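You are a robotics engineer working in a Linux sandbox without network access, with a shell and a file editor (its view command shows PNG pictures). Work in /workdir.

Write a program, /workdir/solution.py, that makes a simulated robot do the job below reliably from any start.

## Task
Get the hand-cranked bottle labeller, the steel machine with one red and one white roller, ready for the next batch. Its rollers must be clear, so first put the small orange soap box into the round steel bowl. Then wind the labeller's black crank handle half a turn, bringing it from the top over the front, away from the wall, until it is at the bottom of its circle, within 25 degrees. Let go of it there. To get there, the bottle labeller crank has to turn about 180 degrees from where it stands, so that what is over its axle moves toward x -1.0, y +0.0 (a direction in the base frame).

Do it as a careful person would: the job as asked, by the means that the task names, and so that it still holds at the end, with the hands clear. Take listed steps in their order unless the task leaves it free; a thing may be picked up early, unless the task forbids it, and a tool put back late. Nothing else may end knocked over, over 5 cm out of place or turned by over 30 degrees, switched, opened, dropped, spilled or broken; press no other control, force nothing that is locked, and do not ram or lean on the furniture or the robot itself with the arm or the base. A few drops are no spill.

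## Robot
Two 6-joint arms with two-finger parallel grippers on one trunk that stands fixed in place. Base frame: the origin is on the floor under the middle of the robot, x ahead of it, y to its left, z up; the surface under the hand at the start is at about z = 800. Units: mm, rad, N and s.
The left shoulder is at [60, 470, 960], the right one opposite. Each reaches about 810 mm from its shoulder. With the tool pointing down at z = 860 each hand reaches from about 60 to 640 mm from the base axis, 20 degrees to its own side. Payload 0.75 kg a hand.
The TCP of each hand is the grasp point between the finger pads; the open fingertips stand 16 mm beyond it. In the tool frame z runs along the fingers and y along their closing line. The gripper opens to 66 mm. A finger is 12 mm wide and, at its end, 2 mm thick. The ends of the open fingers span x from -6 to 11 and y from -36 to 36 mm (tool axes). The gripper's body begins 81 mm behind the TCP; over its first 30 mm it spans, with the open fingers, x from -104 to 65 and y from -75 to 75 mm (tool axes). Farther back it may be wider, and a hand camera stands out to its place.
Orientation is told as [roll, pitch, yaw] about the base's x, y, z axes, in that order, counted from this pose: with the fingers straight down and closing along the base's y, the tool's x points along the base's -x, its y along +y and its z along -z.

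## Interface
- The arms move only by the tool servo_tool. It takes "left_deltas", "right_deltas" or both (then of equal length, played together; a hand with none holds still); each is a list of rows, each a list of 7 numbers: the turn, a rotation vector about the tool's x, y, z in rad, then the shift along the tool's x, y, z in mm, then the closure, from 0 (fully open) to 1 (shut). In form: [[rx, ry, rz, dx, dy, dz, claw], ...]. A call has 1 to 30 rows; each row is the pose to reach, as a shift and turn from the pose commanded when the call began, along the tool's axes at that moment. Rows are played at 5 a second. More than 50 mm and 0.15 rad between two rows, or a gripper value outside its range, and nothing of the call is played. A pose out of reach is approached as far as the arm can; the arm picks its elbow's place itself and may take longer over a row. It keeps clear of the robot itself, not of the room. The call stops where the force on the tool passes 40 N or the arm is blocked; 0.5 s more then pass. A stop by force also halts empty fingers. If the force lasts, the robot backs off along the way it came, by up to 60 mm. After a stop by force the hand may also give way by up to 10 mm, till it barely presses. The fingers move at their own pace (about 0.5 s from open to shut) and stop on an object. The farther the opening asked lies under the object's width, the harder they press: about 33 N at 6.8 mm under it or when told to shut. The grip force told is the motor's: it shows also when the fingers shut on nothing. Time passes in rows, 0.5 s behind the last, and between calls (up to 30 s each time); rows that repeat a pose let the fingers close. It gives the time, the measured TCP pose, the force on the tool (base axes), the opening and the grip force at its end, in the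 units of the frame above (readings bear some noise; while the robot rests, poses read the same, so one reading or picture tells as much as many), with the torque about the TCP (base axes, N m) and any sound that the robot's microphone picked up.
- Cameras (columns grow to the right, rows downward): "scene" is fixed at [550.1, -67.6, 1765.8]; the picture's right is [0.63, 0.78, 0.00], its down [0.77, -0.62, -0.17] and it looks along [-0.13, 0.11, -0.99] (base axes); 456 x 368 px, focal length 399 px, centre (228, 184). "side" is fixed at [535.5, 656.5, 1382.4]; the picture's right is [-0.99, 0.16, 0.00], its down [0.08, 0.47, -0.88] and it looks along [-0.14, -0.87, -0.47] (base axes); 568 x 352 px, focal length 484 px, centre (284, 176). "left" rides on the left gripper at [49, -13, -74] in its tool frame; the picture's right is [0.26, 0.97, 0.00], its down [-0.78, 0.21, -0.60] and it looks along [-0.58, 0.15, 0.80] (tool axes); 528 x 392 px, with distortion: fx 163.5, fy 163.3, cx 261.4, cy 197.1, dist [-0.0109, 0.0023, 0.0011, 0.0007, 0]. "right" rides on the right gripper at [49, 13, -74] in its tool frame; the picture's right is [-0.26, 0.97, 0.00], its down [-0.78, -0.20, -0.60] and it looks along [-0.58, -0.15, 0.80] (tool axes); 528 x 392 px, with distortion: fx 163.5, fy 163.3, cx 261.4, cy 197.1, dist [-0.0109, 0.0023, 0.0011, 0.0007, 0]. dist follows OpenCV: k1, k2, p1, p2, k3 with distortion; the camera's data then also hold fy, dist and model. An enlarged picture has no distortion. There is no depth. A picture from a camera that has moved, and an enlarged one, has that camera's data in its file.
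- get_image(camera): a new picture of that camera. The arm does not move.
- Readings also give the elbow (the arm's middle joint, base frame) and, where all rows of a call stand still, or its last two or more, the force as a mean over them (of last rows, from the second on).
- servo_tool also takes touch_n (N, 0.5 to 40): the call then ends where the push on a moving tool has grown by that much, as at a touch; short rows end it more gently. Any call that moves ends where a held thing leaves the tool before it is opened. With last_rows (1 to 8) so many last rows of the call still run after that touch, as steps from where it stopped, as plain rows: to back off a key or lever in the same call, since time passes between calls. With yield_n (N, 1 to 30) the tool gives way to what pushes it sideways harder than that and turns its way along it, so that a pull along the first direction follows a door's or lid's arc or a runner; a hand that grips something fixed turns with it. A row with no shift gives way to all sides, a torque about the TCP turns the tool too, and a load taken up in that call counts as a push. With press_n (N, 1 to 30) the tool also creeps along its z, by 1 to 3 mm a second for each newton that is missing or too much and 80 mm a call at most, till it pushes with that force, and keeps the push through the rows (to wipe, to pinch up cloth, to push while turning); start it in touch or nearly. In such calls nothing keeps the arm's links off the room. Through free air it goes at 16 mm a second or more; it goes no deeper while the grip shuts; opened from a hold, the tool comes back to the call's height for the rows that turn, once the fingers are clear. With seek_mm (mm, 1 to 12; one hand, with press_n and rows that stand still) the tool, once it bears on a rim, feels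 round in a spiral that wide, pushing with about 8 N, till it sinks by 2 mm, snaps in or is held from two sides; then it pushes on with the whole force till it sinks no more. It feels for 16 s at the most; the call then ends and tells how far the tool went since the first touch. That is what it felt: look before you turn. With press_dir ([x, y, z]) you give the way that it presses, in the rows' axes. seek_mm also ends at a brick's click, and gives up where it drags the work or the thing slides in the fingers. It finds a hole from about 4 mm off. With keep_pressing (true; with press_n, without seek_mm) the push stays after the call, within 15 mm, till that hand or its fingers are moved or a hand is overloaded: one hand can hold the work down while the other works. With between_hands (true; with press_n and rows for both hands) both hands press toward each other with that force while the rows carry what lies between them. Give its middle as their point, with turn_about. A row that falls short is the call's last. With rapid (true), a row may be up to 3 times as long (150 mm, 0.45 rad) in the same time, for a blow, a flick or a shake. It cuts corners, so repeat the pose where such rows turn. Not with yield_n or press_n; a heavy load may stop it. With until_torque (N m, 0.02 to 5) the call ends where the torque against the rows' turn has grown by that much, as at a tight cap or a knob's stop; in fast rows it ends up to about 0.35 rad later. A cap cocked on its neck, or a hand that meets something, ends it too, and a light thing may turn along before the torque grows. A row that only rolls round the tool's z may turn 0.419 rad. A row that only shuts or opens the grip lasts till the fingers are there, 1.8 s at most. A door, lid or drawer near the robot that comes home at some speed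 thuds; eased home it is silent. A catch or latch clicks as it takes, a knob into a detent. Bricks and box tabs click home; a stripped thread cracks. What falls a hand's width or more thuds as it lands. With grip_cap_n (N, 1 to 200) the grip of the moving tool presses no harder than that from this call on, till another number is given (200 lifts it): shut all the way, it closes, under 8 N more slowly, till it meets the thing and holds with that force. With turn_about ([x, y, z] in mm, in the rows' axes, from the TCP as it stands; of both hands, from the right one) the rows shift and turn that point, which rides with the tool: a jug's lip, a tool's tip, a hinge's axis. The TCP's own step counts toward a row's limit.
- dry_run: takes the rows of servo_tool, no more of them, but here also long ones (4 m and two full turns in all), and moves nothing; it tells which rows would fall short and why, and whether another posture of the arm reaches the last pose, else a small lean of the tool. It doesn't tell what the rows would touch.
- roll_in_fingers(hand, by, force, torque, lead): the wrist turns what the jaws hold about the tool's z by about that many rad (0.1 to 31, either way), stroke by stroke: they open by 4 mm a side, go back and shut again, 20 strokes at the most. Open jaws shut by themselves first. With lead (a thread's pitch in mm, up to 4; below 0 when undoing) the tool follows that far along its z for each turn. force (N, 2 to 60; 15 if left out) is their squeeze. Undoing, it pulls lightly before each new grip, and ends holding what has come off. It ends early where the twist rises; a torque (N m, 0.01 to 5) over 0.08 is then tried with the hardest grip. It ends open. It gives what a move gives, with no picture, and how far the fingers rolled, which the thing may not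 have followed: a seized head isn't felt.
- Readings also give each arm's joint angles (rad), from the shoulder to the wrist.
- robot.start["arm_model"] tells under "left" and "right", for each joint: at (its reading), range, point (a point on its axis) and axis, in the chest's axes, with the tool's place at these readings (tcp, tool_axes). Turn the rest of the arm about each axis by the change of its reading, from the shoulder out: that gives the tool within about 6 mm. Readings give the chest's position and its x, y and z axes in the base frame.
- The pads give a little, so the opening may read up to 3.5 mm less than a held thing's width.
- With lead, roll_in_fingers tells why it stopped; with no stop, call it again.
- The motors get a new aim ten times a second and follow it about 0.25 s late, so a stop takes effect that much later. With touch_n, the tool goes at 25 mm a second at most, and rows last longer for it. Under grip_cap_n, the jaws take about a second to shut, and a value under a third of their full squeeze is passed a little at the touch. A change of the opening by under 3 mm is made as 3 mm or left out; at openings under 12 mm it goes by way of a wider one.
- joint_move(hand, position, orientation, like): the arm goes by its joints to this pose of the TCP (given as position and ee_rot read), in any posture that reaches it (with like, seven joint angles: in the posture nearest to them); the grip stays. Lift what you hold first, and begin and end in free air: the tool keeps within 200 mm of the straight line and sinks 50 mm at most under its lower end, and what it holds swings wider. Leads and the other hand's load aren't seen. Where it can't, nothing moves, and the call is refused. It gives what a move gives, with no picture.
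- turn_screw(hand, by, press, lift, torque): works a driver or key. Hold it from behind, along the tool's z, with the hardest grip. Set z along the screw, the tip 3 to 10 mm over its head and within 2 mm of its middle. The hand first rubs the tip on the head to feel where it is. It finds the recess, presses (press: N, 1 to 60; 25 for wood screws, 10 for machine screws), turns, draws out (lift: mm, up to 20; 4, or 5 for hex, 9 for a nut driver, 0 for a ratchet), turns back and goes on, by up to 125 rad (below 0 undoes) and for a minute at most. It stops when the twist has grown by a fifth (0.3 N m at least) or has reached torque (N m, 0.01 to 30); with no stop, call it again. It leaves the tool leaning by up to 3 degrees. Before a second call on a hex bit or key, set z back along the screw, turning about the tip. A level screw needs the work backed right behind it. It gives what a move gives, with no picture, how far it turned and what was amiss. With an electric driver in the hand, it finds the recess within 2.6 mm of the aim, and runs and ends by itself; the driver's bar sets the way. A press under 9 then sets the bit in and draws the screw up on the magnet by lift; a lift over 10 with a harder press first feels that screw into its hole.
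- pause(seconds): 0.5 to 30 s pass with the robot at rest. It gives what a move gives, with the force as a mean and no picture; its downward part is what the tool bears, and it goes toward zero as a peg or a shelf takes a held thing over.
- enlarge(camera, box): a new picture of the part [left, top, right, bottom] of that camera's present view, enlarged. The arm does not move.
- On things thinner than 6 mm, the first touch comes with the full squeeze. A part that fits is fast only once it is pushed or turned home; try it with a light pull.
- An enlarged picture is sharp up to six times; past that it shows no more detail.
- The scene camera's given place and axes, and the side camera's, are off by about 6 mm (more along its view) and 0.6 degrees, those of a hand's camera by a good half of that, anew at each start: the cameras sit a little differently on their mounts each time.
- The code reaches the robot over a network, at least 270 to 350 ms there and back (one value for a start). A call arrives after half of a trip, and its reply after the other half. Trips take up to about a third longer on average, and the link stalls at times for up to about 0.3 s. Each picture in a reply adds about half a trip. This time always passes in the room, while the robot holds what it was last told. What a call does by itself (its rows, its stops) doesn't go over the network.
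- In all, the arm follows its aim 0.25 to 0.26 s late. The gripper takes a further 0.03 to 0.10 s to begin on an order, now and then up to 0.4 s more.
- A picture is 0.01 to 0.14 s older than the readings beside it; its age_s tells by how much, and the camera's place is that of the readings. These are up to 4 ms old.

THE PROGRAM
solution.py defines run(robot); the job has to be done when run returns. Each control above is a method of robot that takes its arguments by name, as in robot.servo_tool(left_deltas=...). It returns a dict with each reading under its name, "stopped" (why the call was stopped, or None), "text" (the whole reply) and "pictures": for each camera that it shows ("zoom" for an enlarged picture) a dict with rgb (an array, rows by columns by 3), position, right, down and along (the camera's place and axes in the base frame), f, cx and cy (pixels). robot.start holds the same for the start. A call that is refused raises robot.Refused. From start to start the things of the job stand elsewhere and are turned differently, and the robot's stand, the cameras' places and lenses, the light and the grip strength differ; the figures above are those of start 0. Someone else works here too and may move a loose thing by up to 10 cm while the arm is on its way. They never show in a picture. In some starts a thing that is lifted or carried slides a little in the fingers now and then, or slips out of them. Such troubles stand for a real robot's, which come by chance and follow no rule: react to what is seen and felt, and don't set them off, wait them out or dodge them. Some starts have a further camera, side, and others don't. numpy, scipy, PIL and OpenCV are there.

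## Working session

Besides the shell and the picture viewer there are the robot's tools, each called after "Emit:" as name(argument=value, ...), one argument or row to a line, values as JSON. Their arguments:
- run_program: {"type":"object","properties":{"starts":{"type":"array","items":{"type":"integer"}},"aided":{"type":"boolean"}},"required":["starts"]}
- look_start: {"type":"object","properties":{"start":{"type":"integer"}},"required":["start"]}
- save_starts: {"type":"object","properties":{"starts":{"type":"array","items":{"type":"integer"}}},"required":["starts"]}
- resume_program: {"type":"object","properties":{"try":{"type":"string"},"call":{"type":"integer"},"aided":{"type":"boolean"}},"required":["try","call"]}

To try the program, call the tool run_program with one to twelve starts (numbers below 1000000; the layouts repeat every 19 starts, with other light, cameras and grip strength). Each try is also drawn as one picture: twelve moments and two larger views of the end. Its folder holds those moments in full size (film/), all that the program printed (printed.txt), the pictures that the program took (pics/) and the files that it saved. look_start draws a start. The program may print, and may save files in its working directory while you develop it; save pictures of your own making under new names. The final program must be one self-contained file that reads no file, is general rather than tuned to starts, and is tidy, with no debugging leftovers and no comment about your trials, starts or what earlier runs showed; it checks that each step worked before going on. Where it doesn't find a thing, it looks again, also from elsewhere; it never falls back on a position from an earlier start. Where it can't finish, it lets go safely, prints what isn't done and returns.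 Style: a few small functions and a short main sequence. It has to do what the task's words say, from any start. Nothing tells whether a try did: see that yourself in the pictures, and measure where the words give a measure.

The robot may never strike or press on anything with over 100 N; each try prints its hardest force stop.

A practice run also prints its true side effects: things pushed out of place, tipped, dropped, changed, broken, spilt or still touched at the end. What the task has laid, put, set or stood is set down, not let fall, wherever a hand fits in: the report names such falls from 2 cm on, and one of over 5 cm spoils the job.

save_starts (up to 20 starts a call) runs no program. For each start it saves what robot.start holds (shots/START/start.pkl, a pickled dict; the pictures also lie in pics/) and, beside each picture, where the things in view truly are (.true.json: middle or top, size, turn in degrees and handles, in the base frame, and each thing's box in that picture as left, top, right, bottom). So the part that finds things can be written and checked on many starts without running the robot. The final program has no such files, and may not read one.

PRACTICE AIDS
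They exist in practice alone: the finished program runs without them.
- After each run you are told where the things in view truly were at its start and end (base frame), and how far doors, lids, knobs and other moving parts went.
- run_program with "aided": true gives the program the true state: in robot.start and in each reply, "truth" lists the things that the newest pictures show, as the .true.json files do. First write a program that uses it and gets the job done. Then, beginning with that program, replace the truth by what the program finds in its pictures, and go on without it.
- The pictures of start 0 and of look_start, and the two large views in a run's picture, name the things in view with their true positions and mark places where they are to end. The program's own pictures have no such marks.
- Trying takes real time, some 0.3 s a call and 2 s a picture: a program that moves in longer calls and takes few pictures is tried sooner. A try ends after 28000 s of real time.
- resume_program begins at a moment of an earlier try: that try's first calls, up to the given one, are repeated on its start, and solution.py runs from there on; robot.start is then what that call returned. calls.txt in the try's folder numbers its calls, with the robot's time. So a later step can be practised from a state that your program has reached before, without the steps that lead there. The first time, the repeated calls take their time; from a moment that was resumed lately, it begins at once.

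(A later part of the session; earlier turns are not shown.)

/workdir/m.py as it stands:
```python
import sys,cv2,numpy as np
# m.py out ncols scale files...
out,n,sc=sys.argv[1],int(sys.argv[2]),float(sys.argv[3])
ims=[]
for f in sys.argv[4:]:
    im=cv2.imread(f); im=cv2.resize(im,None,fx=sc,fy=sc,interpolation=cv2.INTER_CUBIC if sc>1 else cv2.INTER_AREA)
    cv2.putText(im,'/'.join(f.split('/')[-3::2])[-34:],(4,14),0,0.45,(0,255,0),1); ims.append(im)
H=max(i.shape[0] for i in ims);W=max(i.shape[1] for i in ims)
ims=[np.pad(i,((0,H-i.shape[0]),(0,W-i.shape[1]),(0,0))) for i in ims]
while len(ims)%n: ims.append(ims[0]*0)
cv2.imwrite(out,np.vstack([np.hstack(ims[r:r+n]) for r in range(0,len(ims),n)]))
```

Emit:
run_program(
  starts=[0,1,3,5,11,13],
  aided=true,
)

```text
start 0: the program ran to its end; ended at 93 s after 61 calls; force stops 2, the hardest at 55 N; side effects: none; picture: runs/006_start0/film.png
truly, at the start (base frame, mm): picked soap box middle [678.0, -80.0, 917.0], turned 180.0 degrees; steel wash bowl middle [411.0, 0.0, 838.0], turned 119.0 degrees; bottle labeller crank middle [698.0, -51.0, 886.0], turned to 0.0 degrees (shut 0.0, open 360.0); unstamped soap bar middle [399.0, -210.0, 812.0], turned -90.0 degrees; unstamped soap bar middle [399.0, -295.0, 812.0], turned -90.0 degrees; unstamped soap bar middle [399.0, -380.0, 812.0], turned -90.0 degrees
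truly, at the end (base frame, mm): picked soap box middle [428.0, 16.0, 839.0], turned -130.0 degrees; steel wash bowl middle [411.0, 0.0, 838.0], turned 119.0 degrees; bottle labeller crank middle [691.0, -51.0, 867.0], turned to 140.8 degrees (shut 0.0, open 360.0); unstamped soap bar middle [399.0, -295.0, 812.0], turned -90.0 degrees; unstamped soap bar middle [399.0, -210.0, 812.0], turned -90.0 degrees; unstamped soap bar middle [399.0, -380.0, 812.0], turned -90.0 degrees; coaster blank middle [399.0, -520.0, 803.0], turned -90.0 degrees; soap stamping press handle middle [731.0, -300.0, 973.0], turned to -0.0 degrees (shut 0.0, open 40.0); bottle labeller idle roller middle [658.0, -80.0, 875.0], turned to 59.4 degrees (shut 0.0, open 360.0); coaster blank middle [399.0, -630.0, 803.0], turned -90.0 degrees
truly, parts that move: bottle labeller crank turns from 0 (shut) to 360 (open) degrees: 0 at the start, 0 to 141.2 on the way, 140.8 at the end; bottle labeller idle roller turns from 0 (shut) to 360 (open) degrees: 9.6 at the start, 9.6 to 59.4 on the way, 59.4 at the end; soap stamping press handle turns from 0 (shut) to 40 (open) degrees: -0 at the start, -0 to -0 on the way, -0 at the end; coaster heat press handle turns from 0 (shut) to 40 (open) degrees: -0 at the start, -0 to -0 on the way, -0 at the end; room light switch rocker turns from -7 (shut) to 7 (open) degrees: 7 at the start, 7 to 7 on the way, 7 at the end
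0.93 1.01 0.82 0.29 1.11] box [428.0, 16.0, 839.0] 0 crank 82.9 
th80 l t 68.8 p [655.6  71.5 869.7] lag [-3.74 -7.2  14.77] F [20.  -7.6  0.4] w 15.2 8.1 q [0.53 0.92 1.06 0.96 0.26 0.97] box [428.0, 16.0, 839.0] 0 crank 90.1 
th100 l t 70.7 p [655.9  71.7 868.6] lag [-4.04 -7.4  -2.54] F [-3.2  5.   7.1] w 15.5 7.7 q [0.53 0.92 1.07 1.08 0.24 0.84] box [428.0, 16.0, 839.0] 0 crank 91.1 
h_mid l t 70.7 p [655.9  71.7 868.6] lag [-4.04 -7.4  -2.54] F [-3.2  5.   7.1] w 15.5 7.7 q [0.53 0.92 1.07 1.08 0.24 0.84] box [428.0, 16.0, 839.0] 0 crank 91.1 
th120 l t 73.0 p [660.2  70.3 852.5] lag [-2.04 -6.   -3.74] F [-12.8   8.   10.8] w 15.0 6.2 q [0.53 0.97 1.04 1.13 0.24 0.8 ] box [428.0, 16.0, 839.0] 0 crank 106.7 
th140 l t 74.8 p [670.3  68.3 835.8] lag [-0.31 -4.   -1.14] F [-16.8   7.9  10.1] w 13.5 5.3 q [0.52 1.04 0.95 1.09 0.26 0.83] box [428.0, 16.0, 839.0] 0 crank 122.1 
th160 l t 77.2 p [683.   66.3 822.2] lag [ 2.93 -2.    3.26] F [-12.3   6.5   7.8] w 12.8 6.1 q [0.51 1.13 0.82 0.94 0.29 0.98] box [428.0, 16.0, 839.0] 0 crank 138.8 
th180 l t 78.7 p [685.8  65.2 820.7] lag [0. 0. 0.] F [ 9.4 -1.1 -1.6] w 12.5 5.8 q [0.51 1.15 0.77 0.89 0.32 0.99] box [428.0, 16.0, 839.0] 0 crank 141.2 stopped in row 3 (left hand): the force on the tool passed its limit at 43 N (the readings are from after the stop); the commanded pose is now the measured one
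th200 l t 80.3 p [685.6  64.3 820.8] lag [0. 0. 0.] F [ 8.3 -0.6  1.4] w 13.0 2.7 q [0.51 1.15 0.76 0.85 0.33 1.03] box [428.0, 16.0, 839.0] 0 crank 140.8 stopped in row 4 (left hand): the force on the tool passed its limit at 55 N (the readings are from after the stop); the commanded pose is now the measured one
h_end l t 80.3 p [685.6  64.3 820.8] lag [0. 0. 0.] F [ 8.3 -0.6  1.4] w 13.0 2.7 q [0.51 1.15 0.76 0.85 0.33 1.03] box [428.0, 16.0, 839.0] 0 crank 140.8 stopped in row 4 (left hand): the force on the tool passed its limit at 55 N (the readings are from after the stop); the commanded pose is now the measured one
open l t 82.1 p [688.3  65.4 827.3] lag [-2.7 -1.1 -6.5] F [ 6.3 -2.2  0.7] w 29.2 0.2 q [0.51 1.15 0.77 0.85 0.32 1.04] box [428.0, 16.0, 839.0] 0 crank 140.8 
h_off l t 84.3 p [677.8  95.2 824.2] lag [ 7.8 14.1 -0.4] F [ 12.1 -13.3  -7.2] w 29.0 0.0 q [0.47 1.04 1.   1.38 0.3  0.52] box [428.0, 16.0, 839.0] 0 crank 140.8 
h_back l t 87.3 p [659.6 134.4 877.3] lag [ 1.51 -0.61 16.5 ] F [ 16.4  -8.3 -10.7] w 29.5 0.0 q [0.42 0.82 1.25 1.37 0.31 0.52] box [428.0, 16.0, 839.0] 0 crank 140.8

start 1: the program ran to its end; ended at 91 s after 59 calls; force stops 2, the hardest at 54 N; side effects: none; picture: runs/006_start1/film.png
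truly, at the start (base frame, mm): picked soap box middle [678.0, -80.0, 917.0], turned 180.0 degrees; steel wash bowl middle [503.0, 7.0, 838.0], turned 124.0 degrees; bottle labeller crank middle [698.0, -51.0, 886.0], turned to 0.0 degrees (shut 0.0, open 360.0); unstamped soap bar middle [436.0, -210.0, 812.0], turned -90.0 degrees; unstamped soap bar middle [436.0, -295.0, 812.0], turned -90.0 degrees; unstamped soap bar middle [436.0, -380.0, 812.0], turned -90.0 degrees; bottle labeller idle roller middle [658.0, -80.0, 875.0], turned to 9.6 degrees (shut 0.0, open 360.0); soap stamping press handle middle [731.0, -300.0, 973.0], turned to -0.0 degrees (shut 0.0, open 40.0)
truly, at the end (base frame, mm): picked soap box middle [519.0, 18.0, 839.0], turned -132.0 degrees; steel wash bowl middle [503.0, 7.0, 838.0], turned 124.0 degrees; bottle labeller crank middle [691.0, -51.0, 867.0], turned to 135.4 degrees (shut 0.0, open 360.0); unstamped soap bar middle [436.0, -295.0, 812.0], turned -90.0 degrees; unstamped soap bar middle [436.0, -210.0, 812.0], turned -90.0 degrees; unstamped soap bar middle [436.0, -380.0, 812.0], turned -90.0 degrees; coaster blank middle [436.0, -520.0, 803.0], turned -90.0 degrees; soap stamping press handle middle [731.0, -300.0, 973.0], turned to -0.0 degrees (shut 0.0, open 40.0); bottle labeller idle roller middle [658.0, -80.0, 875.0], turned to 70.0 degrees (shut 0.0, open 360.0)
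truly, parts that move: bottle labeller crank turns from 0 (shut) to 360 (open) degrees: 0 at the start, -4.6 to 137.9 on the way, 135.4 at the end; bottle labeller idle roller turns from 0 (shut) to 360 (open) degrees: 9.6 at the start, 9.6 to 70 on the way, 70 at the end; soap stamping press handle turns from 0 (shut) to 40 (open) degrees: -0 at the start, -0 to -0 on the way, -0 at the end; coaster heat press handle turns from 0 (shut) to 40 (open) degrees: -0 at the start, -0 to -0 on the way, -0 at the end; room light switch rocker turns from -7 (shut) to 7 (open) degrees: 7 at the start, 7 to 7 on the way, 7 at the end
54 0.89 1.08 0.93 0.26 1.  ] box [519.0, 18.0, 839.0] 0 crank 72.4 
th80 l t 65.2 p [645.5  68.1 874.8] lag [-4.55 -4.7   5.97] F [22.2 -8.5 -3.5] w 16.8 9.2 q [0.55 0.89 1.12 1.09 0.22 0.83] box [519.0, 18.0, 839.0] 0 crank 81.7 
th100 l t 67.0 p [645.7  66.9 874.7] lag [ -4.75  -3.5  -12.33] F [1.7 4.3 3.9] w 16.8 9.5 q [0.55 0.89 1.14 1.24 0.21 0.68] box [519.0, 18.0, 839.0] 0 crank 82.0 
h_mid l t 67.0 p [645.7  66.9 874.7] lag [ -4.75  -3.5  -12.33] F [1.7 4.3 3.9] w 16.8 9.5 q [0.55 0.89 1.14 1.24 0.21 0.68] box [519.0, 18.0, 839.0] 0 crank 82.0 
th120 l t 69.3 p [649.4  66.5 855.6] lag [ -2.15  -3.1  -10.53] F [-12.6   7.5  11.3] w 15.8 5.9 q [0.55 0.93 1.11 1.3  0.21 0.61] box [519.0, 18.0, 839.0] 0 crank 100.1 
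th140 l t 71.7 p [658.9  64.7 837.2] lag [ 0.18 -1.3  -6.23] F [-12.    6.4   9.6] w 14.3 8.3 q [0.54 1.01 1.02 1.23 0.23 0.68] box [519.0, 18.0, 839.0] 0 crank 115.4 
th160 l t 74.1 p [671.8  62.8 821.7] lag [3.22 0.6  0.07] F [-21.2   8.2   8.3] w 12.6 6.5 q [0.53 1.09 0.91 1.08 0.25 0.82] box [519.0, 18.0, 839.0] 0 crank 128.8 
th180 l t 75.9 p [681.6  60.5 812.1] lag [0. 0. 0.] F [ 7.7  0.  -0.2] w 11.4 5.2 q [0.52 1.17 0.77 0.88 0.32 0.98] box [519.0, 18.0, 839.0] 0 crank 137.9 stopped in row 5 (left hand): the force on the tool passed its limit at 46 N (the readings are from after the stop); the commanded pose is now the measured one
th200 l t 77.7 p [682.   59.6 811.5] lag [0. 0. 0.] F [-2.   4.5  2.7] w 10.9 6.8 q [0.52 1.17 0.76 0.93 0.32 0.96] box [519.0, 18.0, 839.0] 0 crank 135.4 stopped in row 5 (left hand): the force on the tool passed its limit at 54 N (the readings are from after the stop); the commanded pose is now the measured one
h_end l t 77.7 p [682.   59.6 811.5] lag [0. 0. 0.] F [-2.   4.5  2.7] w 10.9 6.8 q [0.52 1.17 0.76 0.93 0.32 0.96] box [519.0, 18.0, 839.0] 0 crank 135.4 stopped in row 5 (left hand): the force on the tool passed its limit at 54 N (the readings are from after the stop); the commanded pose is now the measured one
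open l t 79.4 p [685.6  60.7 819. ] lag [-3.6 -1.1 -7.5] F [3.9 0.1 0.8] w 29.2 0.0 q [0.51 1.16 0.76 0.93 0.31 0.97] box [519.0, 18.0, 839.0] 0 crank 135.4 
h_off l t 81.5 p [675.2  87.4 819.1] lag [ 6.8 17.2 -4.6] F [ 10.3 -12.1  -4.1] w 29.4 0.1 q [0.48 1.06 0.99 1.39 0.29 0.52] box [519.0, 18.0, 839.0] 0 crank 135.4 
h_back l t 84.5 p [656.6 128.4 870. ] lag [ 0.91  0.69 14.5 ] F [ 16.   -8.4 -11.3] w 29.8 0.1 q [0.43 0.83 1.25 1.39 0.3  0.49] box [519.0, 18.0, 839.0] 0 crank 135.4

start 3: the program ran to its end; ended at 88 s after 57 calls; force stops 2, the hardest at 42 N; side effects: none; picture: runs/006_start3/film.png
truly, at the start (base frame, mm): picked soap box middle [678.0, -80.0, 917.0], turned -180.0 degrees; steel wash bowl middle [510.0, 10.0, 838.0], turned -56.0 degrees; bottle labeller crank middle [698.0, -51.0, 886.0], turned to 0.0 degrees (shut 0.0, open 360.0); unstamped soap bar middle [360.0, -178.0, 812.0], turned -90.0 degrees; unstamped soap bar middle [360.0, -263.0, 812.0], turned -90.0 degrees; unstamped soap bar middle [360.0, -348.0, 812.0], turned -90.0 degrees; bottle labeller idle roller middle [658.0, -80.0, 875.0], turned to 9.6 degrees (shut 0.0, open 360.0)
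truly, at the end (base frame, mm): picked soap box middle [527.0, 22.0, 839.0], turned -131.0 degrees; steel wash bowl middle [510.0, 10.0, 838.0], turned -56.0 degrees; bottle labeller crank middle [689.0, -51.0, 869.0], turned to 126.3 degrees (shut 0.0, open 360.0); unstamped soap bar middle [360.0, -263.0, 812.0], turned -90.0 degrees; unstamped soap bar middle [360.0, -348.0, 812.0], turned -90.0 degrees; unstamped soap bar middle [360.0, -178.0, 812.0], turned -90.0 degrees; coaster blank middle [360.0, -488.0, 803.0], turned -90.0 degrees; soap stamping press handle middle [731.0, -300.0, 973.0], turned to -0.0 degrees (shut 0.0, open 40.0); coaster blank middle [360.0, -598.0, 803.0], turned -90.0 degrees; bottle labeller idle roller middle [658.0, -80.0, 875.0], turned to 21.4 degrees (shut 0.0, open 360.0)
truly, parts that move: bottle labeller crank turns from 0 (shut) to 360 (open) degrees: 0 at the start, 0 to 133.1 on the way, 126.3 at the end; bottle labeller idle roller turns from 0 (shut) to 360 (open) degrees: 9.6 at the start, 9.6 to 21.4 on the way, 21.4 at the end; soap stamping press handle turns from 0 (shut) to 40 (open) degrees: -0 at the start, -0 to -0 on the way, -0 at the end; coaster heat press handle turns from 0 (shut) to 40 (open) degrees: -0 at the start, -0 to -0 on the way, -0 at the end; room light switch rocker turns from -7 (shut) to 7 (open) degrees: 7 at the start, 7 to 7 on the way, 7 at the end
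] w 15.0 8.7 q [0.53 0.9  1.06 0.91 0.26 1.02] box [527.0, 22.0, 839.0] 0 crank 72.8 
th80 l t 62.3 p [652.   73.3 871.9] lag [-6.2 -7.2 10.8] F [ 27.2 -10.   -6.1] w 15.9 8.8 q [0.54 0.9  1.11 1.07 0.23 0.86] box [527.0, 22.0, 839.0] 0 crank 84.5 
th100 l t 64.1 p [652.2  73.1 872.3] lag [-6.4 -7.  -8. ] F [2.5 3.1 1.3] w 15.9 8.8 q [0.53 0.9  1.12 1.23 0.22 0.68] box [527.0, 22.0, 839.0] 0 crank 84.0 
h_mid l t 64.1 p [652.2  73.1 872.3] lag [-6.4 -7.  -8. ] F [2.5 3.1 1.3] w 15.9 8.8 q [0.53 0.9  1.12 1.23 0.22 0.68] box [527.0, 22.0, 839.0] 0 crank 84.0 
th120 l t 66.3 p [655.4  71.  856.8] lag [-3.31 -4.9  -9.8 ] F [-15.7   9.8  10.5] w 15.0 6.9 q [0.53 0.94 1.09 1.28 0.22 0.63] box [527.0, 22.0, 839.0] 0 crank 97.9 
th140 l t 68.7 p [664.7  67.1 840.4] lag [-0.78 -1.   -7.5 ] F [-17.5   8.5  10.5] w 13.2 7.8 q [0.53 1.01 1.   1.2  0.23 0.71] box [527.0, 22.0, 839.0] 0 crank 110.9 
th160 l t 70.5 p [676.5  64.  825. ] lag [ 3.37  2.1  -1.3 ] F [-23.2   9.    9.5] w 11.1 6.7 q [0.52 1.1  0.87 1.05 0.27 0.86] box [527.0, 22.0, 839.0] 0 crank 122.3 
th180 l t 72.5 p [686.3  61.  814.7] lag [0. 0. 0.] F [16.7 -4.8 -0.1] w 10.2 6.8 q [0.51 1.18 0.73 0.88 0.33 0.99] box [527.0, 22.0, 839.0] 0 crank 133.1 stopped in row 5 (left hand): the force on the tool passed its limit at 42 N (the readings are from after the stop); the commanded pose is now the measured one
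th200 l t 74.4 p [688.   61.4 813.1] lag [0. 0. 0.] F [8.4 0.1 0.6] w 7.2 5.8 q [0.51 1.2  0.7  0.84 0.35 1.06] box [527.0, 22.0, 839.0] 0 crank 126.2 stopped in row 5 (left hand): the force on the tool passed its limit at 40 N (the readings are from after the stop); the commanded pose is now the measured one
h_end l t 74.4 p [688.   61.4 813.1] lag [0. 0. 0.] F [8.4 0.1 0.6] w 7.2 5.8 q [0.51 1.2  0.7  0.84 0.35 1.06] box [527.0, 22.0, 839.0] 0 crank 126.2 stopped in row 5 (left hand): the force on the tool passed its limit at 40 N (the readings are from after the stop); the commanded pose is now the measured one
open l t 76.9 p [691.6  62.1 822.1] lag [-3.6 -0.7 -9. ] F [ 2.9 -1.3  1.5] w 28.8 0.1 q [0.51 1.19 0.7  0.84 0.35 1.05] box [527.0, 22.0, 839.0] 0 crank 126.3 
h_off l t 78.9 p [680.   90.2 820.5] lag [ 8.  16.2 -4.4] F [ 13.8 -12.   -6.8] w 28.8 0.0 q [0.47 1.07 0.96 1.34 0.29 0.57] box [527.0, 22.0, 839.0] 0 crank 126.3 
h_back l t 81.9 p [661.7 131.1 870.7] lag [ 1.81 -0.21 15.4 ] F [ 17.4  -8.3 -11. ] w 29.1 0.1 q [0.43 0.84 1.23 1.36 0.3  0.53] box [527.0, 22.0, 839.0] 0 crank 126.3

start 5: the program ran to its end; ended at 88 s after 58 calls; force stops 2, the hardest at 89 N; side effects: none; picture: runs/006_start5/film.png
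truly, at the start (base frame, mm): picked soap box middle [628.0, -30.0, 917.0], turned -180.0 degrees; steel wash bowl middle [419.0, 26.0, 838.0], turned -179.0 degrees; bottle labeller crank middle [648.0, -1.0, 886.0], turned to 0.0 degrees (shut 0.0, open 360.0); unstamped soap bar middle [256.0, -160.0, 812.0], turned -90.0 degrees; unstamped soap bar middle [256.0, -245.0, 812.0], turned -90.0 degrees; unstamped soap bar middle [256.0, -330.0, 812.0], turned -90.0 degrees; bottle labeller idle roller middle [608.0, -30.0, 875.0], turned to 9.6 degrees (shut 0.0, open 360.0); soap stamping press handle middle [681.0, -250.0, 973.0], turned to -0.0 degrees (shut 0.0, open 40.0)
truly, at the end (base frame, mm): picked soap box middle [436.0, 35.0, 839.0], turned -126.0 degrees; steel wash bowl middle [419.0, 26.0, 838.0], turned -179.0 degrees; bottle labeller crank middle [640.0, -1.0, 868.0], turned to 128.6 degrees (shut 0.0, open 360.0); unstamped soap bar middle [256.0, -245.0, 812.0], turned -90.0 degrees; unstamped soap bar middle [256.0, -330.0, 812.0], turned -90.0 degrees; unstamped soap bar middle [256.0, -160.0, 812.0], turned -90.0 degrees; coaster blank middle [256.0, -470.0, 803.0], turned -90.0 degrees; soap stamping press handle middle [681.0, -250.0, 973.0], turned to -0.0 degrees (shut 0.0, open 40.0); coaster blank middle [256.0, -580.0, 803.0], turned -90.0 degrees; coaster heat press handle middle [692.0, -460.0, 959.0], turned to -0.0 degrees (shut 0.0, open 40.0); bottle labeller idle roller middle [608.0, -30.0, 875.0], turned to 17.7 degrees (shut 0.0, open 360.0)
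truly, parts that move: bottle labeller crank turns from 0 (shut) to 360 (open) degrees: 0 at the start, 0 to 132 on the way, 128.6 at the end; bottle labeller idle roller turns from 0 (shut) to 360 (open) degrees: 9.6 at the start, 9.6 to 17.7 on the way, 17.7 at the end; soap stamping press handle turns from 0 (shut) to 40 (open) degrees: -0 at the start, -0 to -0 on the way, -0 at the end; coaster heat press handle turns from 0 (shut) to 40 (open) degrees: -0 at the start, -0 to -0 on the way, -0 at the end; room light switch rocker turns from -7 (shut) to 7 (open) degrees: 7 at the start, 7 to 7 on the way, 7 at the end
 ] box [436.0, 35.0, 839.0] 0 crank 70.4 
th80 l t 62.8 p [603.7 120.2 875.5] lag [-4.39 -6.6  10.56] F [16.  -7.5 -1.3] w 15.5 9.3 q [0.5  0.69 1.5  1.81 0.24 0.08] box [436.0, 35.0, 839.0] 0 crank 76.1 
th100 l t 64.6 p [603.1 120.2 873.5] lag [-3.79 -6.6  -5.85] F [-5.3  6.2  8. ] w 15.5 9.3 q [ 0.5   0.69  1.52  1.95  0.25 -0.07] box [436.0, 35.0, 839.0] 0 crank 76.1 
h_mid l t 64.6 p [603.1 120.2 873.5] lag [-3.79 -6.6  -5.85] F [-5.3  6.2  8. ] w 15.5 9.3 q [ 0.5   0.69  1.52  1.95  0.25 -0.07] box [436.0, 35.0, 839.0] 0 crank 76.1 
th120 l t 66.9 p [604.9 119.2 852.1] lag [ 0.7  -5.6  -1.75] F [-13.1   9.6   8.2] w 14.5 5.3 q [ 0.5   0.74  1.5   2.02  0.27 -0.14] box [436.0, 35.0, 839.0] 0 crank 94.9 
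th140 l t 69.3 p [614.7 115.7 834.1] lag [ 2.74 -2.1   2.15] F [-9.2  6.2  6.1] w 12.5 6.6 q [ 0.49  0.81  1.44  1.99  0.28 -0.13] box [436.0, 35.0, 839.0] 0 crank 109.1 
th160 l t 71.1 p [625.8 114.4 819.5] lag [ 7.58 -0.8   7.55] F [-18.4  10.6   7. ] w 10.8 6.5 q [ 0.48  0.87  1.36  1.88  0.28 -0.03] box [436.0, 35.0, 839.0] 0 crank 122.0 
th180 l t 72.9 p [635.5 111.6 812.2] lag [0. 0. 0.] F [0.7 3.6 0.6] w 10.0 5.9 q [0.47 0.92 1.29 1.72 0.29 0.09] box [436.0, 35.0, 839.0] 0 crank 132.0 stopped in row 5 (left hand): the force on the tool passed its limit at 45 N (the readings are from after the stop); the commanded pose is now the measured one
th200 l t 74.8 p [638.4 107.5 813.9] lag [0. 0. 0.] F [10.2 -4.5 -2.6] w 13.8 0.1 q [0.47 0.93 1.27 1.74 0.3  0.08] box [436.0, 35.0, 839.0] 0 crank 128.7 stopped in row 5 (left hand): the force on the tool passed its limit at 89 N (the readings are from after the stop); the commanded pose is now the measured one
h_end l t 74.8 p [638.4 107.5 813.9] lag [0. 0. 0.] F [10.2 -4.5 -2.6] w 13.8 0.1 q [0.47 0.93 1.27 1.74 0.3  0.08] box [436.0, 35.0, 839.0] 0 crank 128.7 stopped in row 5 (left hand): the force on the tool passed its limit at 89 N (the readings are from after the stop); the commanded pose is now the measured one
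open l t 76.5 p [640.  109.4 819.1] lag [-1.6 -1.9 -5.2] F [ 0.  -0.2  0.2] w 29.0 0.1 q [0.48 0.92 1.27 1.76 0.28 0.09] box [436.0, 35.0, 839.0] 0 crank 128.6 
h_off l t 78.5 p [632.2 142.8 815.7] lag [6.2 9.7 1.2] F [ 12.9 -12.6  -5.4] w 29.5 0.1 q [ 0.43  0.86  1.42  2.01  0.34 -0.17] box [436.0, 35.0, 839.0] 0 crank 128.6 
h_back l t 81.4 p [611.8 179.1 871. ] lag [ 2.11 -2.11 15.9 ] F [15.3 -7.8 -9.5] w 30.0 0.0 q [0.38 0.65 1.6  1.83 0.33 0.  ] box [436.0, 35.0, 839.0] 0 crank 128.6

start 11: the program ran to its end; ended at 88 s after 60 calls; force stops 2, the hardest at 50 N; side effects: none; picture: runs/006_start11/film.png
truly, at the start (base frame, mm): picked soap box middle [628.0, 70.0, 917.0], turned 180.0 degrees; steel wash bowl middle [460.0, -43.0, 838.0], turned 173.0 degrees; bottle labeller crank middle [648.0, 99.0, 886.0], turned to 0.0 degrees (shut 0.0, open 360.0); unstamped soap bar middle [310.0, -132.0, 812.0], turned -90.0 degrees; unstamped soap bar middle [310.0, -217.0, 812.0], turned -90.0 degrees; unstamped soap bar middle [310.0, -302.0, 812.0], turned -90.0 degrees; bottle labeller idle roller middle [608.0, 70.0, 875.0], turned to 9.6 degrees (shut 0.0, open 360.0); soap stamping press handle middle [681.0, -150.0, 973.0], turned to -0.0 degrees (shut 0.0, open 40.0)
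truly, at the end (base frame, mm): picked soap box middle [478.0, -75.0, 839.0], turned 124.0 degrees; steel wash bowl middle [458.0, -41.0, 838.0], turned 173.0 degrees; bottle labeller crank middle [644.0, 99.0, 865.0], turned to 155.9 degrees (shut 0.0, open 360.0); unstamped soap bar middle [310.0, -132.0, 812.0], turned -90.0 degrees; unstamped soap bar middle [310.0, -217.0, 812.0], turned -90.0 degrees; bottle labeller idle roller middle [608.0, 70.0, 875.0], turned to 93.8 degrees (shut 0.0, open 360.0); unstamped soap bar middle [310.0, -302.0, 812.0], turned -90.0 degrees; soap stamping press handle middle [681.0, -150.0, 973.0], turned to -0.0 degrees (shut 0.0, open 40.0)
truly, parts that move: bottle labeller crank turns from 0 (shut) to 360 (open) degrees: 0 at the start, 0 to 155.9 on the way, 155.9 at the end; bottle labeller idle roller turns from 0 (shut) to 360 (open) degrees: 9.6 at the start, 9.6 to 93.8 on the way, 93.8 at the end; soap stamping press handle turns from 0 (shut) to 40 (open) degrees: -0 at the start, -0 to -0 on the way, -0 at the end; coaster heat press handle turns from 0 (shut) to 40 (open) degrees: -0 at the start, -0 to -0 on the way, -0 at the end; room light switch rocker turns from -7 (shut) to 7 (open) degrees: 7 at the start, 7 to 7 on the way, 7 at the end
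3.5 p [612.4 216.1 892.9] lag [-5.02 -2.1  -4.98] F [13.5 -4.9  1.4] w 17.7 8.3 q [ 0.3   0.58  1.67  1.79  0.42 -0.01] box [478.0, -75.0, 839.0] 0 crank 71.7 
th100 l t 65.4 p [611.3 216.4 880.1] lag [ -3.92  -2.4  -10.59] F [4.  0.4 7.5] w 17.4 7.5 q [ 0.3   0.6   1.68  1.9   0.43 -0.12] box [478.0, -75.0, 839.0] 0 crank 84.9 
h_mid l t 65.4 p [611.3 216.4 880.1] lag [ -3.92  -2.4  -10.59] F [4.  0.4 7.5] w 17.4 7.5 q [ 0.3   0.6   1.68  1.9   0.43 -0.12] box [478.0, -75.0, 839.0] 0 crank 84.9 
th120 l t 67.7 p [614.3 216.1 859.6] lag [-0.62 -2.1  -7.38] F [-9.8  4.3  8.5] w 17.4 7.6 q [ 0.3   0.65  1.66  1.93  0.44 -0.17] box [478.0, -75.0, 839.0] 0 crank 106.4 
th140 l t 69.5 p [624.4 215.9 841.2] lag [ 1.11 -1.9  -3.08] F [-15.3   6.4   7.3] w 17.4 6.9 q [ 0.29  0.72  1.6   1.92  0.45 -0.17] box [478.0, -75.0, 839.0] 0 crank 127.5 
th160 l t 71.3 p [639.  215.9 827.5] lag [ 2.45 -1.9   1.41] F [-16.5   4.9   5.9] w 17.2 6.9 q [ 0.28  0.78  1.52  1.87  0.45 -0.12] box [478.0, -75.0, 839.0] 0 crank 145.9 
th180 l t 73.2 p [647.9 215.8 822.2] lag [0. 0. 0.] F [2.7 2.2 1.4] w 15.6 6.8 q [ 0.27  0.82  1.47  1.81  0.46 -0.03] box [478.0, -75.0, 839.0] 0 crank 155.0 stopped in row 5 (left hand): the force on the tool passed its limit at 40 N (the readings are from after the stop); the commanded pose is now the measured one
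th200 l t 74.8 p [648.5 215.4 821.9] lag [0. 0. 0.] F [-2.6  4.3  4.3] w 15.6 4.9 q [ 0.27  0.82  1.46  1.79  0.46 -0.01] box [478.0, -75.0, 839.0] 0 crank 155.6 stopped in row 5 (left hand): the force on the tool passed its limit at 50 N (the readings are from after the stop); the commanded pose is now the measured one
h_end l t 74.8 p [648.5 215.4 821.9] lag [0. 0. 0.] F [-2.6  4.3  4.3] w 15.6 4.9 q [ 0.27  0.82  1.46  1.79  0.46 -0.01] box [478.0, -75.0, 839.0] 0 crank 155.6 stopped in row 5 (left hand): the force on the tool passed its limit at 50 N (the readings are from after the stop); the commanded pose is now the measured one
open l t 76.5 p [650.8 215.6 827.2] lag [-2.3 -0.2 -5.3] F [-0.7  0.8  0.2] w 27.8 0.0 q [ 0.27  0.82  1.46  1.8   0.46 -0.03] box [478.0, -75.0, 839.0] 0 crank 155.9 
h_off l t 78.5 p [644.5 241.7 827.8] lag [ 4.  18.7 -2.9] F [ 12.3 -11.2  -2.5] w 28.3 0.1 q [ 0.22  0.79  1.52  1.82  0.53 -0.15] box [478.0, -75.0, 839.0] 0 crank 155.9 
h_back l t 81.4 p [623.8 282.8 881. ] lag [ 0.21  2.09 13.9 ] F [16.  -4.3 -9.4] w 29.4 0.1 q [ 0.15  0.59  1.67  1.66  0.54 -0.02] box [478.0, -75.0, 839.0] 0 crank 155.9

start 13: the program ran to its end; ended at 93 s after 59 calls; force stops 2, the hardest at 49 N; side effects: none; picture: runs/006_start13/film.png
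truly, at the start (base frame, mm): picked soap box middle [678.0, -80.0, 917.0], turned 180.0 degrees; steel wash bowl middle [483.0, -35.0, 838.0], turned 118.0 degrees; bottle labeller crank middle [698.0, -51.0, 886.0], turned to 0.0 degrees (shut 0.0, open 360.0); unstamped soap bar middle [310.0, -210.0, 812.0], turned -90.0 degrees; unstamped soap bar middle [310.0, -295.0, 812.0], turned -90.0 degrees; unstamped soap bar middle [310.0, -380.0, 812.0], turned -90.0 degrees; bottle labeller idle roller middle [658.0, -80.0, 875.0], turned to 9.6 degrees (shut 0.0, open 360.0); coaster blank middle [310.0, -520.0, 803.0], turned -90.0 degrees; soap stamping press handle middle [731.0, -300.0, 973.0], turned to -0.0 degrees (shut 0.0, open 40.0)
truly, at the end (base frame, mm): picked soap box middle [502.0, -24.0, 839.0], turned -133.0 degrees; steel wash bowl middle [483.0, -35.0, 838.0], turned 118.0 degrees; bottle labeller crank middle [692.0, -51.0, 866.0], turned to 144.4 degrees (shut 0.0, open 360.0); unstamped soap bar middle [310.0, -295.0, 812.0], turned -90.0 degrees; unstamped soap bar middle [310.0, -210.0, 812.0], turned -90.0 degrees; unstamped soap bar middle [310.0, -380.0, 812.0], turned -90.0 degrees; coaster blank middle [310.0, -520.0, 803.0], turned -90.0 degrees; soap stamping press handle middle [731.0, -300.0, 973.0], turned to -0.0 degrees (shut 0.0, open 40.0); bottle labeller idle roller middle [658.0, -80.0, 875.0], turned to 17.8 degrees (shut 0.0, open 360.0); coaster blank middle [310.0, -630.0, 803.0], turned -90.0 degrees
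truly, parts that move: bottle labeller crank turns from 0 (shut) to 360 (open) degrees: 0 at the start, 0 to 145.2 on the way, 144.4 at the end; bottle labeller idle roller turns from 0 (shut) to 360 (open) degrees: 9.6 at the start, 7.3 to 17.8 on the way, 17.8 at the end; soap stamping press handle turns from 0 (shut) to 40 (open) degrees: -0 at the start, -0 to -0 on the way, -0 at the end; coaster heat press handle turns from 0 (shut) to 40 (open) degrees: -0 at the start, -0 to -0 on the way, -0 at the end; room light switch rocker turns from -7 (shut) to 7 (open) degrees: 7 at the start, 7 to 7 on the way, 7 at the end
 1.08] box [502.0, -24.0, 839.0] 0 crank 71.8 
th80 l t 66.7 p [653.8  67.1 878.8] lag [-4.26 -3.    7.  ] F [ 23.  -10.1  -2.6] w 17.0 7.5 q [0.54 0.91 1.07 1.   0.24 0.93] box [502.0, -24.0, 839.0] 0 crank 85.1 
th100 l t 68.7 p [653.9  67.  878.3] lag [ -4.36  -2.9  -10.9 ] F [ 7.  -1.6  1. ] w 17.0 7.3 q [0.54 0.91 1.09 1.15 0.23 0.78] box [502.0, -24.0, 839.0] 0 crank 85.9 
h_mid l t 68.7 p [653.9  67.  878.3] lag [ -4.36  -2.9  -10.9 ] F [ 7.  -1.6  1. ] w 17.0 7.3 q [0.54 0.91 1.09 1.15 0.23 0.78] box [502.0, -24.0, 839.0] 0 crank 85.9 
th120 l t 71.8 p [658.4  66.6 861.4] lag [ -2.56  -2.5  -11.3 ] F [-15.    9.5  10.5] w 16.3 6.7 q [0.54 0.95 1.05 1.17 0.23 0.74] box [502.0, -24.0, 839.0] 0 crank 101.7 
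th140 l t 73.8 p [668.9  64.9 842.7] lag [-1.23 -0.8  -6.7 ] F [-17.1   8.4  10.2] w 14.8 6.5 q [0.53 1.03 0.96 1.1  0.25 0.81] box [502.0, -24.0, 839.0] 0 crank 118.2 
th160 l t 75.8 p [682.   63.5 827.5] lag [ 1.61  0.6  -0.7 ] F [-23.5   9.6   8.5] w 13.3 6.3 q [0.52 1.12 0.83 0.97 0.28 0.94] box [502.0, -24.0, 839.0] 0 crank 134.1 
th180 l t 77.7 p [691.2  62.5 818.9] lag [0. 0. 0.] F [18.3 -5.   0.6] w 13.7 5.1 q [0.51 1.2  0.69 0.8  0.36 1.09] box [502.0, -24.0, 839.0] 0 crank 145.2 stopped in row 5 (left hand): the force on the tool passed its limit at 49 N (the readings are from after the stop); the commanded pose is now the measured one
th200 l t 79.4 p [691.5  62.9 818.4] lag [0. 0. 0.] F [8.3 0.8 2.9] w 13.3 7.8 q [0.51 1.2  0.69 0.78 0.35 1.11] box [502.0, -24.0, 839.0] 0 crank 144.4 stopped in row 5 (left hand): the force on the tool passed its limit at 48 N (the readings are from after the stop); the commanded pose is now the measured one
h_end l t 79.4 p [691.5  62.9 818.4] lag [0. 0. 0.] F [8.3 0.8 2.9] w 13.3 7.8 q [0.51 1.2  0.69 0.78 0.35 1.11] box [502.0, -24.0, 839.0] 0 crank 144.4 stopped in row 5 (left hand): the force on the tool passed its limit at 48 N (the readings are from after the stop); the commanded pose is now the measured one
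open l t 81.2 p [694.4  63.5 825. ] lag [-2.9 -0.6 -6.6] F [16.7 -5.4 -1.6] w 28.9 0.1 q [0.51 1.19 0.69 0.8  0.34 1.11] box [502.0, -24.0, 839.0] 0 crank 144.4 
h_off l t 83.3 p [683.9  89.1 825.1] lag [ 7.6 18.8 -3.7] F [ 13.5 -12.4  -5.8] w 28.9 0.1 q [0.47 1.08 0.94 1.3  0.31 0.61] box [502.0, -24.0, 839.0] 0 crank 144.4 
h_back l t 86.3 p [665.8 132.7 874.7] lag [ 1.21 -0.31 16.7 ] F [ 18.2  -9.6 -10.4] w 29.6 0.2 q [0.42 0.84 1.21 1.33 0.32 0.55] box [502.0, -24.0, 839.0] 0 crank 144.4
```

```bash
cd /workdir; for s in 1 11; do cut -c1-175 runs/006_start$s/printed.txt | head -22; done; f=""; for s in 1 5 11; do f="$f $(ls runs/006_start$s/pics/*left.png | tail -5 | head -4)"; done; python3 m.py v/a.png 4 0.9 $f
```

```text
box_pre r t 4.6 p [589.8 -80.1 981.9] lag [3.75 0.7  0.97] F [-16.9 -16.9   0. ] w 66.0 0.2 q [ 0.82  0.7   1.06 -0.94  0.85  1.28] box [678.0, -80.0, 917.0] 2 crank 0.0 
box_near r t 8.3 p [625.6 -80.2 956.8] lag [ 3.97 -1.1   1.04] F [-19.8 -18.7  -0.5] w 66.0 0.0 q [ 0.77  0.84  0.89 -0.89  0.84  1.19] box [678.0, -80.0, 917.0] 2 crank 0.0 
at r t 11.8 p [654.1 -80.2 938.3] lag [ 2.6 -1.4  1.2] F [-23.7 -22.4  -1.1] w 66.0 0.1 q [ 0.74  0.97  0.7  -0.83  0.84  1.1 ] box [678.0, -80.0, 917.0] 2 crank 0.0 
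box_shut r t 13.8 p [654.6 -80.  937.7] lag [ 2.1 -1.6  1.8] F [7.9 7.6 5.4] w 32.0 22.8 q [ 0.74  0.97  0.69 -0.83  0.85  1.1 ] box [677.0, -83.0, 917.0] 2 crank -0.0 
lift r t 19.7 p [638.4 -78.4 970.6] lag [ 1.2 -2.4 31.8] F [25.8 25.3 -1.6] w 31.8 22.7 q [ 0.76  0.88  0.78 -0.85  0.86  1.12] box [662.0, -81.0, 951.0] 4 crank -0.0 
over r t 23.9 p [506.1   9.8 963.9] lag [0.71 4.73 2.4 ] F [-18.8 -21.1  -5. ] w 31.8 22.3 q [ 0.82  0.75  0.84  0.    0.98 -0.  ] box [515.0, 15.0, 935.0] 21 crank -0.0 
low r t 28.2 p [505.9  10.8 899.7] lag [ 1.11 -0.27 -3.6 ] F [2.9 2.6 6.6] w 31.8 22.3 q [ 0.82  0.79  0.99  0.    0.8  -0.  ] box [515.0, 15.0, 871.0] 21 crank -0.0 
down r t 30.7 p [507.6  13.3 869.8] lag [ -0.59  -2.77 -13.7 ] F [ 2.8  2.7 10.1] w 31.6 21.7 q [0.82 0.82 1.04 0.   0.68 0.  ] box [519.0, 19.0, 844.0] 7 crank -0.0 
loose r t 32.3 p [508.1  13.5 869.8] lag [ -1.09  -2.97 -13.7 ] F [ 8.8 10.8  2.5] w 42.3 0.1 q [0.82 0.82 1.05 0.   0.68 0.  ] box [519.0, 18.0, 839.0] 0 crank -0.0 
up r t 36.6 p [485.  -13.  957.7] lag [ 1.59  1.55 28.4 ] F [ 0.3 -0.6 -8.7] w 59.3 0.1 q [0.82 0.63 1.06 0.   0.92 0.  ] box [519.0, 18.0, 839.0] 0 crank -0.0 
 l t 44.8 p [ 626.4  131.3 1008.5] lag [4.24 1.06 4.5 ] F [-17.2   7.6  -0.9] w 66.0 0.0 q [0.45 0.55 1.27 0.76 0.44 1.14] box [519.0, 18.0, 839.0] 0 crank -0.0 
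h_pre l t 47.4 p [662.3 100.9 957.6] lag [ 1.02 -1.12  5.7 ] F [-17.9   8.4   3.5] w 66.0 0.2 q [0.47 0.76 1.07 0.78 0.38 1.13] box [519.0, 18.0, 839.0] 0 crank -0.0 
h_at l t 51.7 p [698.7  65.  926.9] lag [ 0.1 -1.9  5.9] F [-29.   14.9   1.1] w 66.0 0.0 q [0.5  1.06 0.61 0.53 0.51 1.42] box [519.0, 18.0, 839.0] 0 crank -0.0 
shut l t 56.6 p [697.4  63.4 924.4] lag [ 1.4 -0.3  8.4] F [-21.7   9.8   1. ] w 19.9 8.2 q [0.5  1.06 0.6  0.52 0.52 1.42] box [519.0, 18.0, 839.0] 0 crank -4.6 
th20 l t 59.1 p [674.9  65.  904.4] lag [0. 0. 0.] F [15.2 -6.5  1.2] w 15.0 7.5 q [0.52 0.96 0.86 0.65 0.38 1.28] box [519.0, 18.0, 839.0] 0 crank 34.9 stopped in row 5 (left
th40 l t 61.0 p [659.6  65.1 891.6] lag [-0.52 -1.7  20.57] F [ 26.6 -12.9  -8.2] w 15.1 8.0 q [0.54 0.92 0.99 0.75 0.32 1.18] box [519.0, 18.0, 839.0] 0 crank 56.1 
th60 l t 63.3 p [649.3  66.9 881.5] lag [-2.05 -3.5  16.57] F [ 25.1 -11.2  -6.8] w 16.2 9.0 q [0.54 0.89 1.08 0.93 0.26 1.  ] box [519.0, 18.0, 839.0] 0 crank 72.4 
th80 l t 65.2 p [645.5  68.1 874.8] lag [-4.55 -4.7   5.97] F [22.2 -8.5 -3.5] w 16.8 9.2 q [0.55 0.89 1.12 1.09 0.22 0.83] box [519.0, 18.0, 839.0] 0 crank 81.7 
th100 l t 67.0 p [645.7  66.9 874.7] lag [ -4.75  -3.5  -12.33] F [1.7 4.3 3.9] w 16.8 9.5 q [0.55 0.89 1.14 1.24 0.21 0.68] box [519.0, 18.0, 839.0] 0 crank 82.0 
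h_mid l t 67.0 p [645.7  66.9 874.7] lag [ -4.75  -3.5  -12.33] F [1.7 4.3 3.9] w 16.8 9.5 q [0.55 0.89 1.14 1.24 0.21 0.68] box [519.0, 18.0, 839.0] 0 crank 82.0 
th120 l t 69.3 p [649.4  66.5 855.6] lag [ -2.15  -3.1  -10.53] F [-12.6   7.5  11.3] w 15.8 5.9 q [0.55 0.93 1.11 1.3  0.21 0.61] box [519.0, 18.0, 839.0] 0 crank 100.1 
th140 l t 71.7 p [658.9  64.7 837.2] lag [ 0.18 -1.3  -6.23] F [-12.    6.4   9.6] w 14.3 8.3 q [0.54 1.01 1.02 1.23 0.23 0.68] box [519.0, 18.0, 839.0] 0 crank 115.4 
box_pre l t 4.4 p [539.   69.2 983.6] lag [ 4.05  0.4  -2.93] F [-9.7 11.5  1.8] w 66.0 0.0 q [ 0.91  0.6   1.24 -1.03  0.87  1.44] box [628.0, 70.0, 917.0] 2 crank 0.0 
box_near l t 8.2 p [575.9  70.4 957.1] lag [ 2.67 -0.3  -0.16] F [-15.3  15.4  -0.5] w 66.0 0.0 q [ 0.85  0.72  1.11 -0.99  0.84  1.37] box [628.0, 70.0, 917.0] 2 crank 0.0 
at l t 11.3 p [604.5  69.8 939.2] lag [ 2.7 -0.6 -0.1] F [-18.   17.1   1.2] w 66.0 0.1 q [ 0.81  0.82  0.99 -0.97  0.82  1.32] box [628.0, 70.0, 917.0] 2 crank 0.0 
box_shut l t 12.5 p [605.7  69.4 939.6] lag [ 1.5 -0.2 -0.5] F [-17.5  19.6  -0.3] w 33.0 25.7 q [ 0.81  0.82  0.98 -0.97  0.82  1.31] box [628.0, 60.0, 919.0] 8 crank -0.0 
lift l t 18.3 p [589.7  70.4 970.7] lag [-1.6 -0.  30.1] F [ 20.4 -23.4  -2.4] w 32.0 25.2 q [ 0.83  0.74  1.03 -0.95  0.85  1.3 ] box [615.0, 59.0, 953.0] 9 crank -0.0 
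over l t 22.6 p [462.5 -46.6 963.3] lag [-0.25 -4.39  3.5 ] F [-16.5  21.7  -2.7] w 31.7 25.6 q [ 0.91  0.75  0.85  0.    0.98 -0.  ] box [471.0, -59.0, 916.0] 33 crank -0.0 
low l t 28.9 p [465.7 -47.1 904.7] lag [ -6.     2.83 -21.5 ] F [ 10.  -13.3  16.8] w 31.7 24.9 q [0.9  0.78 1.   0.   0.77 0.  ] box [472.0, -62.0, 858.0] 31 crank -0.0 
down l t 31.3 p [466.6 -47.8 875.7] lag [ -6.9    3.53 -32.5 ] F [ 2.1 -1.1 18.8] w 31.5 25.0 q [ 0.9   0.81  1.05  0.    0.69 -0.  ] box [479.0, -78.0, 840.0] 4 crank -0.0 
loose l t 32.5 p [462.5 -44.2 849. ] lag [-2.8  -0.07 -5.8 ] F [ 2.2 -1.8  5.1] w 43.4 0.6 q [ 0.91  0.84  1.06  0.    0.68 -0.  ] box [481.0, -77.0, 839.0] 0 crank -0.0 
up l t 36.4 p [441.  -19.1 944.4] lag [ 0.25 -1.51 28.8 ] F [ 1.3  0.3 -8.7] w 59.3 0.1 q [ 0.91  0.64  1.08  0.01  0.92 -0.01] box [478.0, -75.0, 839.0] 0 crank -0.0 
 l t 44.5 p [ 577.1  279.2 1016.4] lag [ 3.54  3.16 -3.4 ] F [-5.2  1.7  3.9] w 66.0 0.0 q [0.17 0.24 1.75 1.23 0.57 0.51] box [478.0, -75.0, 839.0] 0 crank -0.0 
h_pre l t 46.0 p [609.3 253.6 957.7] lag [ 1.96 -1.86  0.3 ] F [-14.6   4.4   2.8] w 66.0 0.1 q [0.21 0.43 1.66 1.4  0.5  0.35] box [478.0, -75.0, 839.0] 0 crank -0.0 
h_at l t 50.2 p [648.3 215.1 927.3] lag [ 1.3 -3.  -0.1] F [-15.5   5.3   3.9] w 66.0 0.1 q [0.28 0.61 1.46 1.4  0.45 0.39] box [478.0, -75.0, 839.0] 0 crank -0.0 
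shut l t 55.7 p [652.2 214.  931.2] lag [-2.6 -1.9 -4. ] F [-2.1  0.   3.8] w 19.5 7.1 q [0.28 0.62 1.45 1.4  0.43 0.39] box [478.0, -75.0, 839.0] 0 crank 8.0 
th20 l t 58.1 p [642.7 214.5 923.1] lag [-1.25 -0.5   5.42] F [12.9 -2.9  0.1] w 17.4 7.6 q [0.28 0.61 1.48 1.41 0.44 0.39] box [478.0, -75.0, 839.0] 0 crank 23.3 
th40 l t 59.9 p [627.2 214.8 910.4] lag [-1.69 -0.8   8.92] F [17.3 -5.3  0.1] w 17.4 6.7 q [0.29 0.58 1.57 1.53 0.43 0.27] box [478.0, -75.0, 839.0] 0 crank 45.6 
th60 l t 61.7 p [616.  215.2 898.4] lag [-2.32 -1.2   6.82] F [15.9 -3.1  0.2] w 17.7 8.2 q [0.29 0.58 1.63 1.66 0.42 0.13] box [478.0, -75.0, 839.0] 0 crank 63.7 
th80 l t 63.5 p [612.4 216.1 892.9] lag [-5.02 -2.1  -4.98] F [13.5 -4.9  1.4] w 17.7 8.3 q [ 0.3   0.58  1.67  1.79  0.42 -0.01] box [478.0, -75.0, 839.0] 0 crank 71.7 
th100 l t 65.4 p [611.3 216.4 880.1] lag [ -3.92  -2.4  -10.59] F [4.  0.4 7.5] w 17.4 7.5 q [ 0.3   0.6   1.68  1.9   0.43 -0.12] box [478.0, -75.0, 839.0] 0 crank 84.9 
h_mid l t 65.4 p [611.3 216.4 880.1] lag [ -3.92  -2.4  -10.59] F [4.  0.4 7.5] w 17.4 7.5 q [ 0.3   0.6   1.68  1.9   0.43 -0.12] box [478.0, -75.0, 839.0] 0 crank 84.9 
th120 l t 67.7 p [614.3 216.1 859.6] lag [-0.62 -2.1  -7.38] F [-9.8  4.3  8.5] w 17.4 7.6 q [ 0.3   0.65  1.66  1.93  0.44 -0.17] box [478.0, -75.0, 839.0] 0 crank 106.4 
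th140 l t 69.5 p [624.4 215.9 841.2] lag [ 1.11 -1.9  -3.08] F [-15.3   6.4   7.3] w 17.4 6.9 q [ 0.29  0.72  1.6   1.92  0.45 -0.17] box [478.0, -75.0, 839.0] 0 crank 127.5 
```

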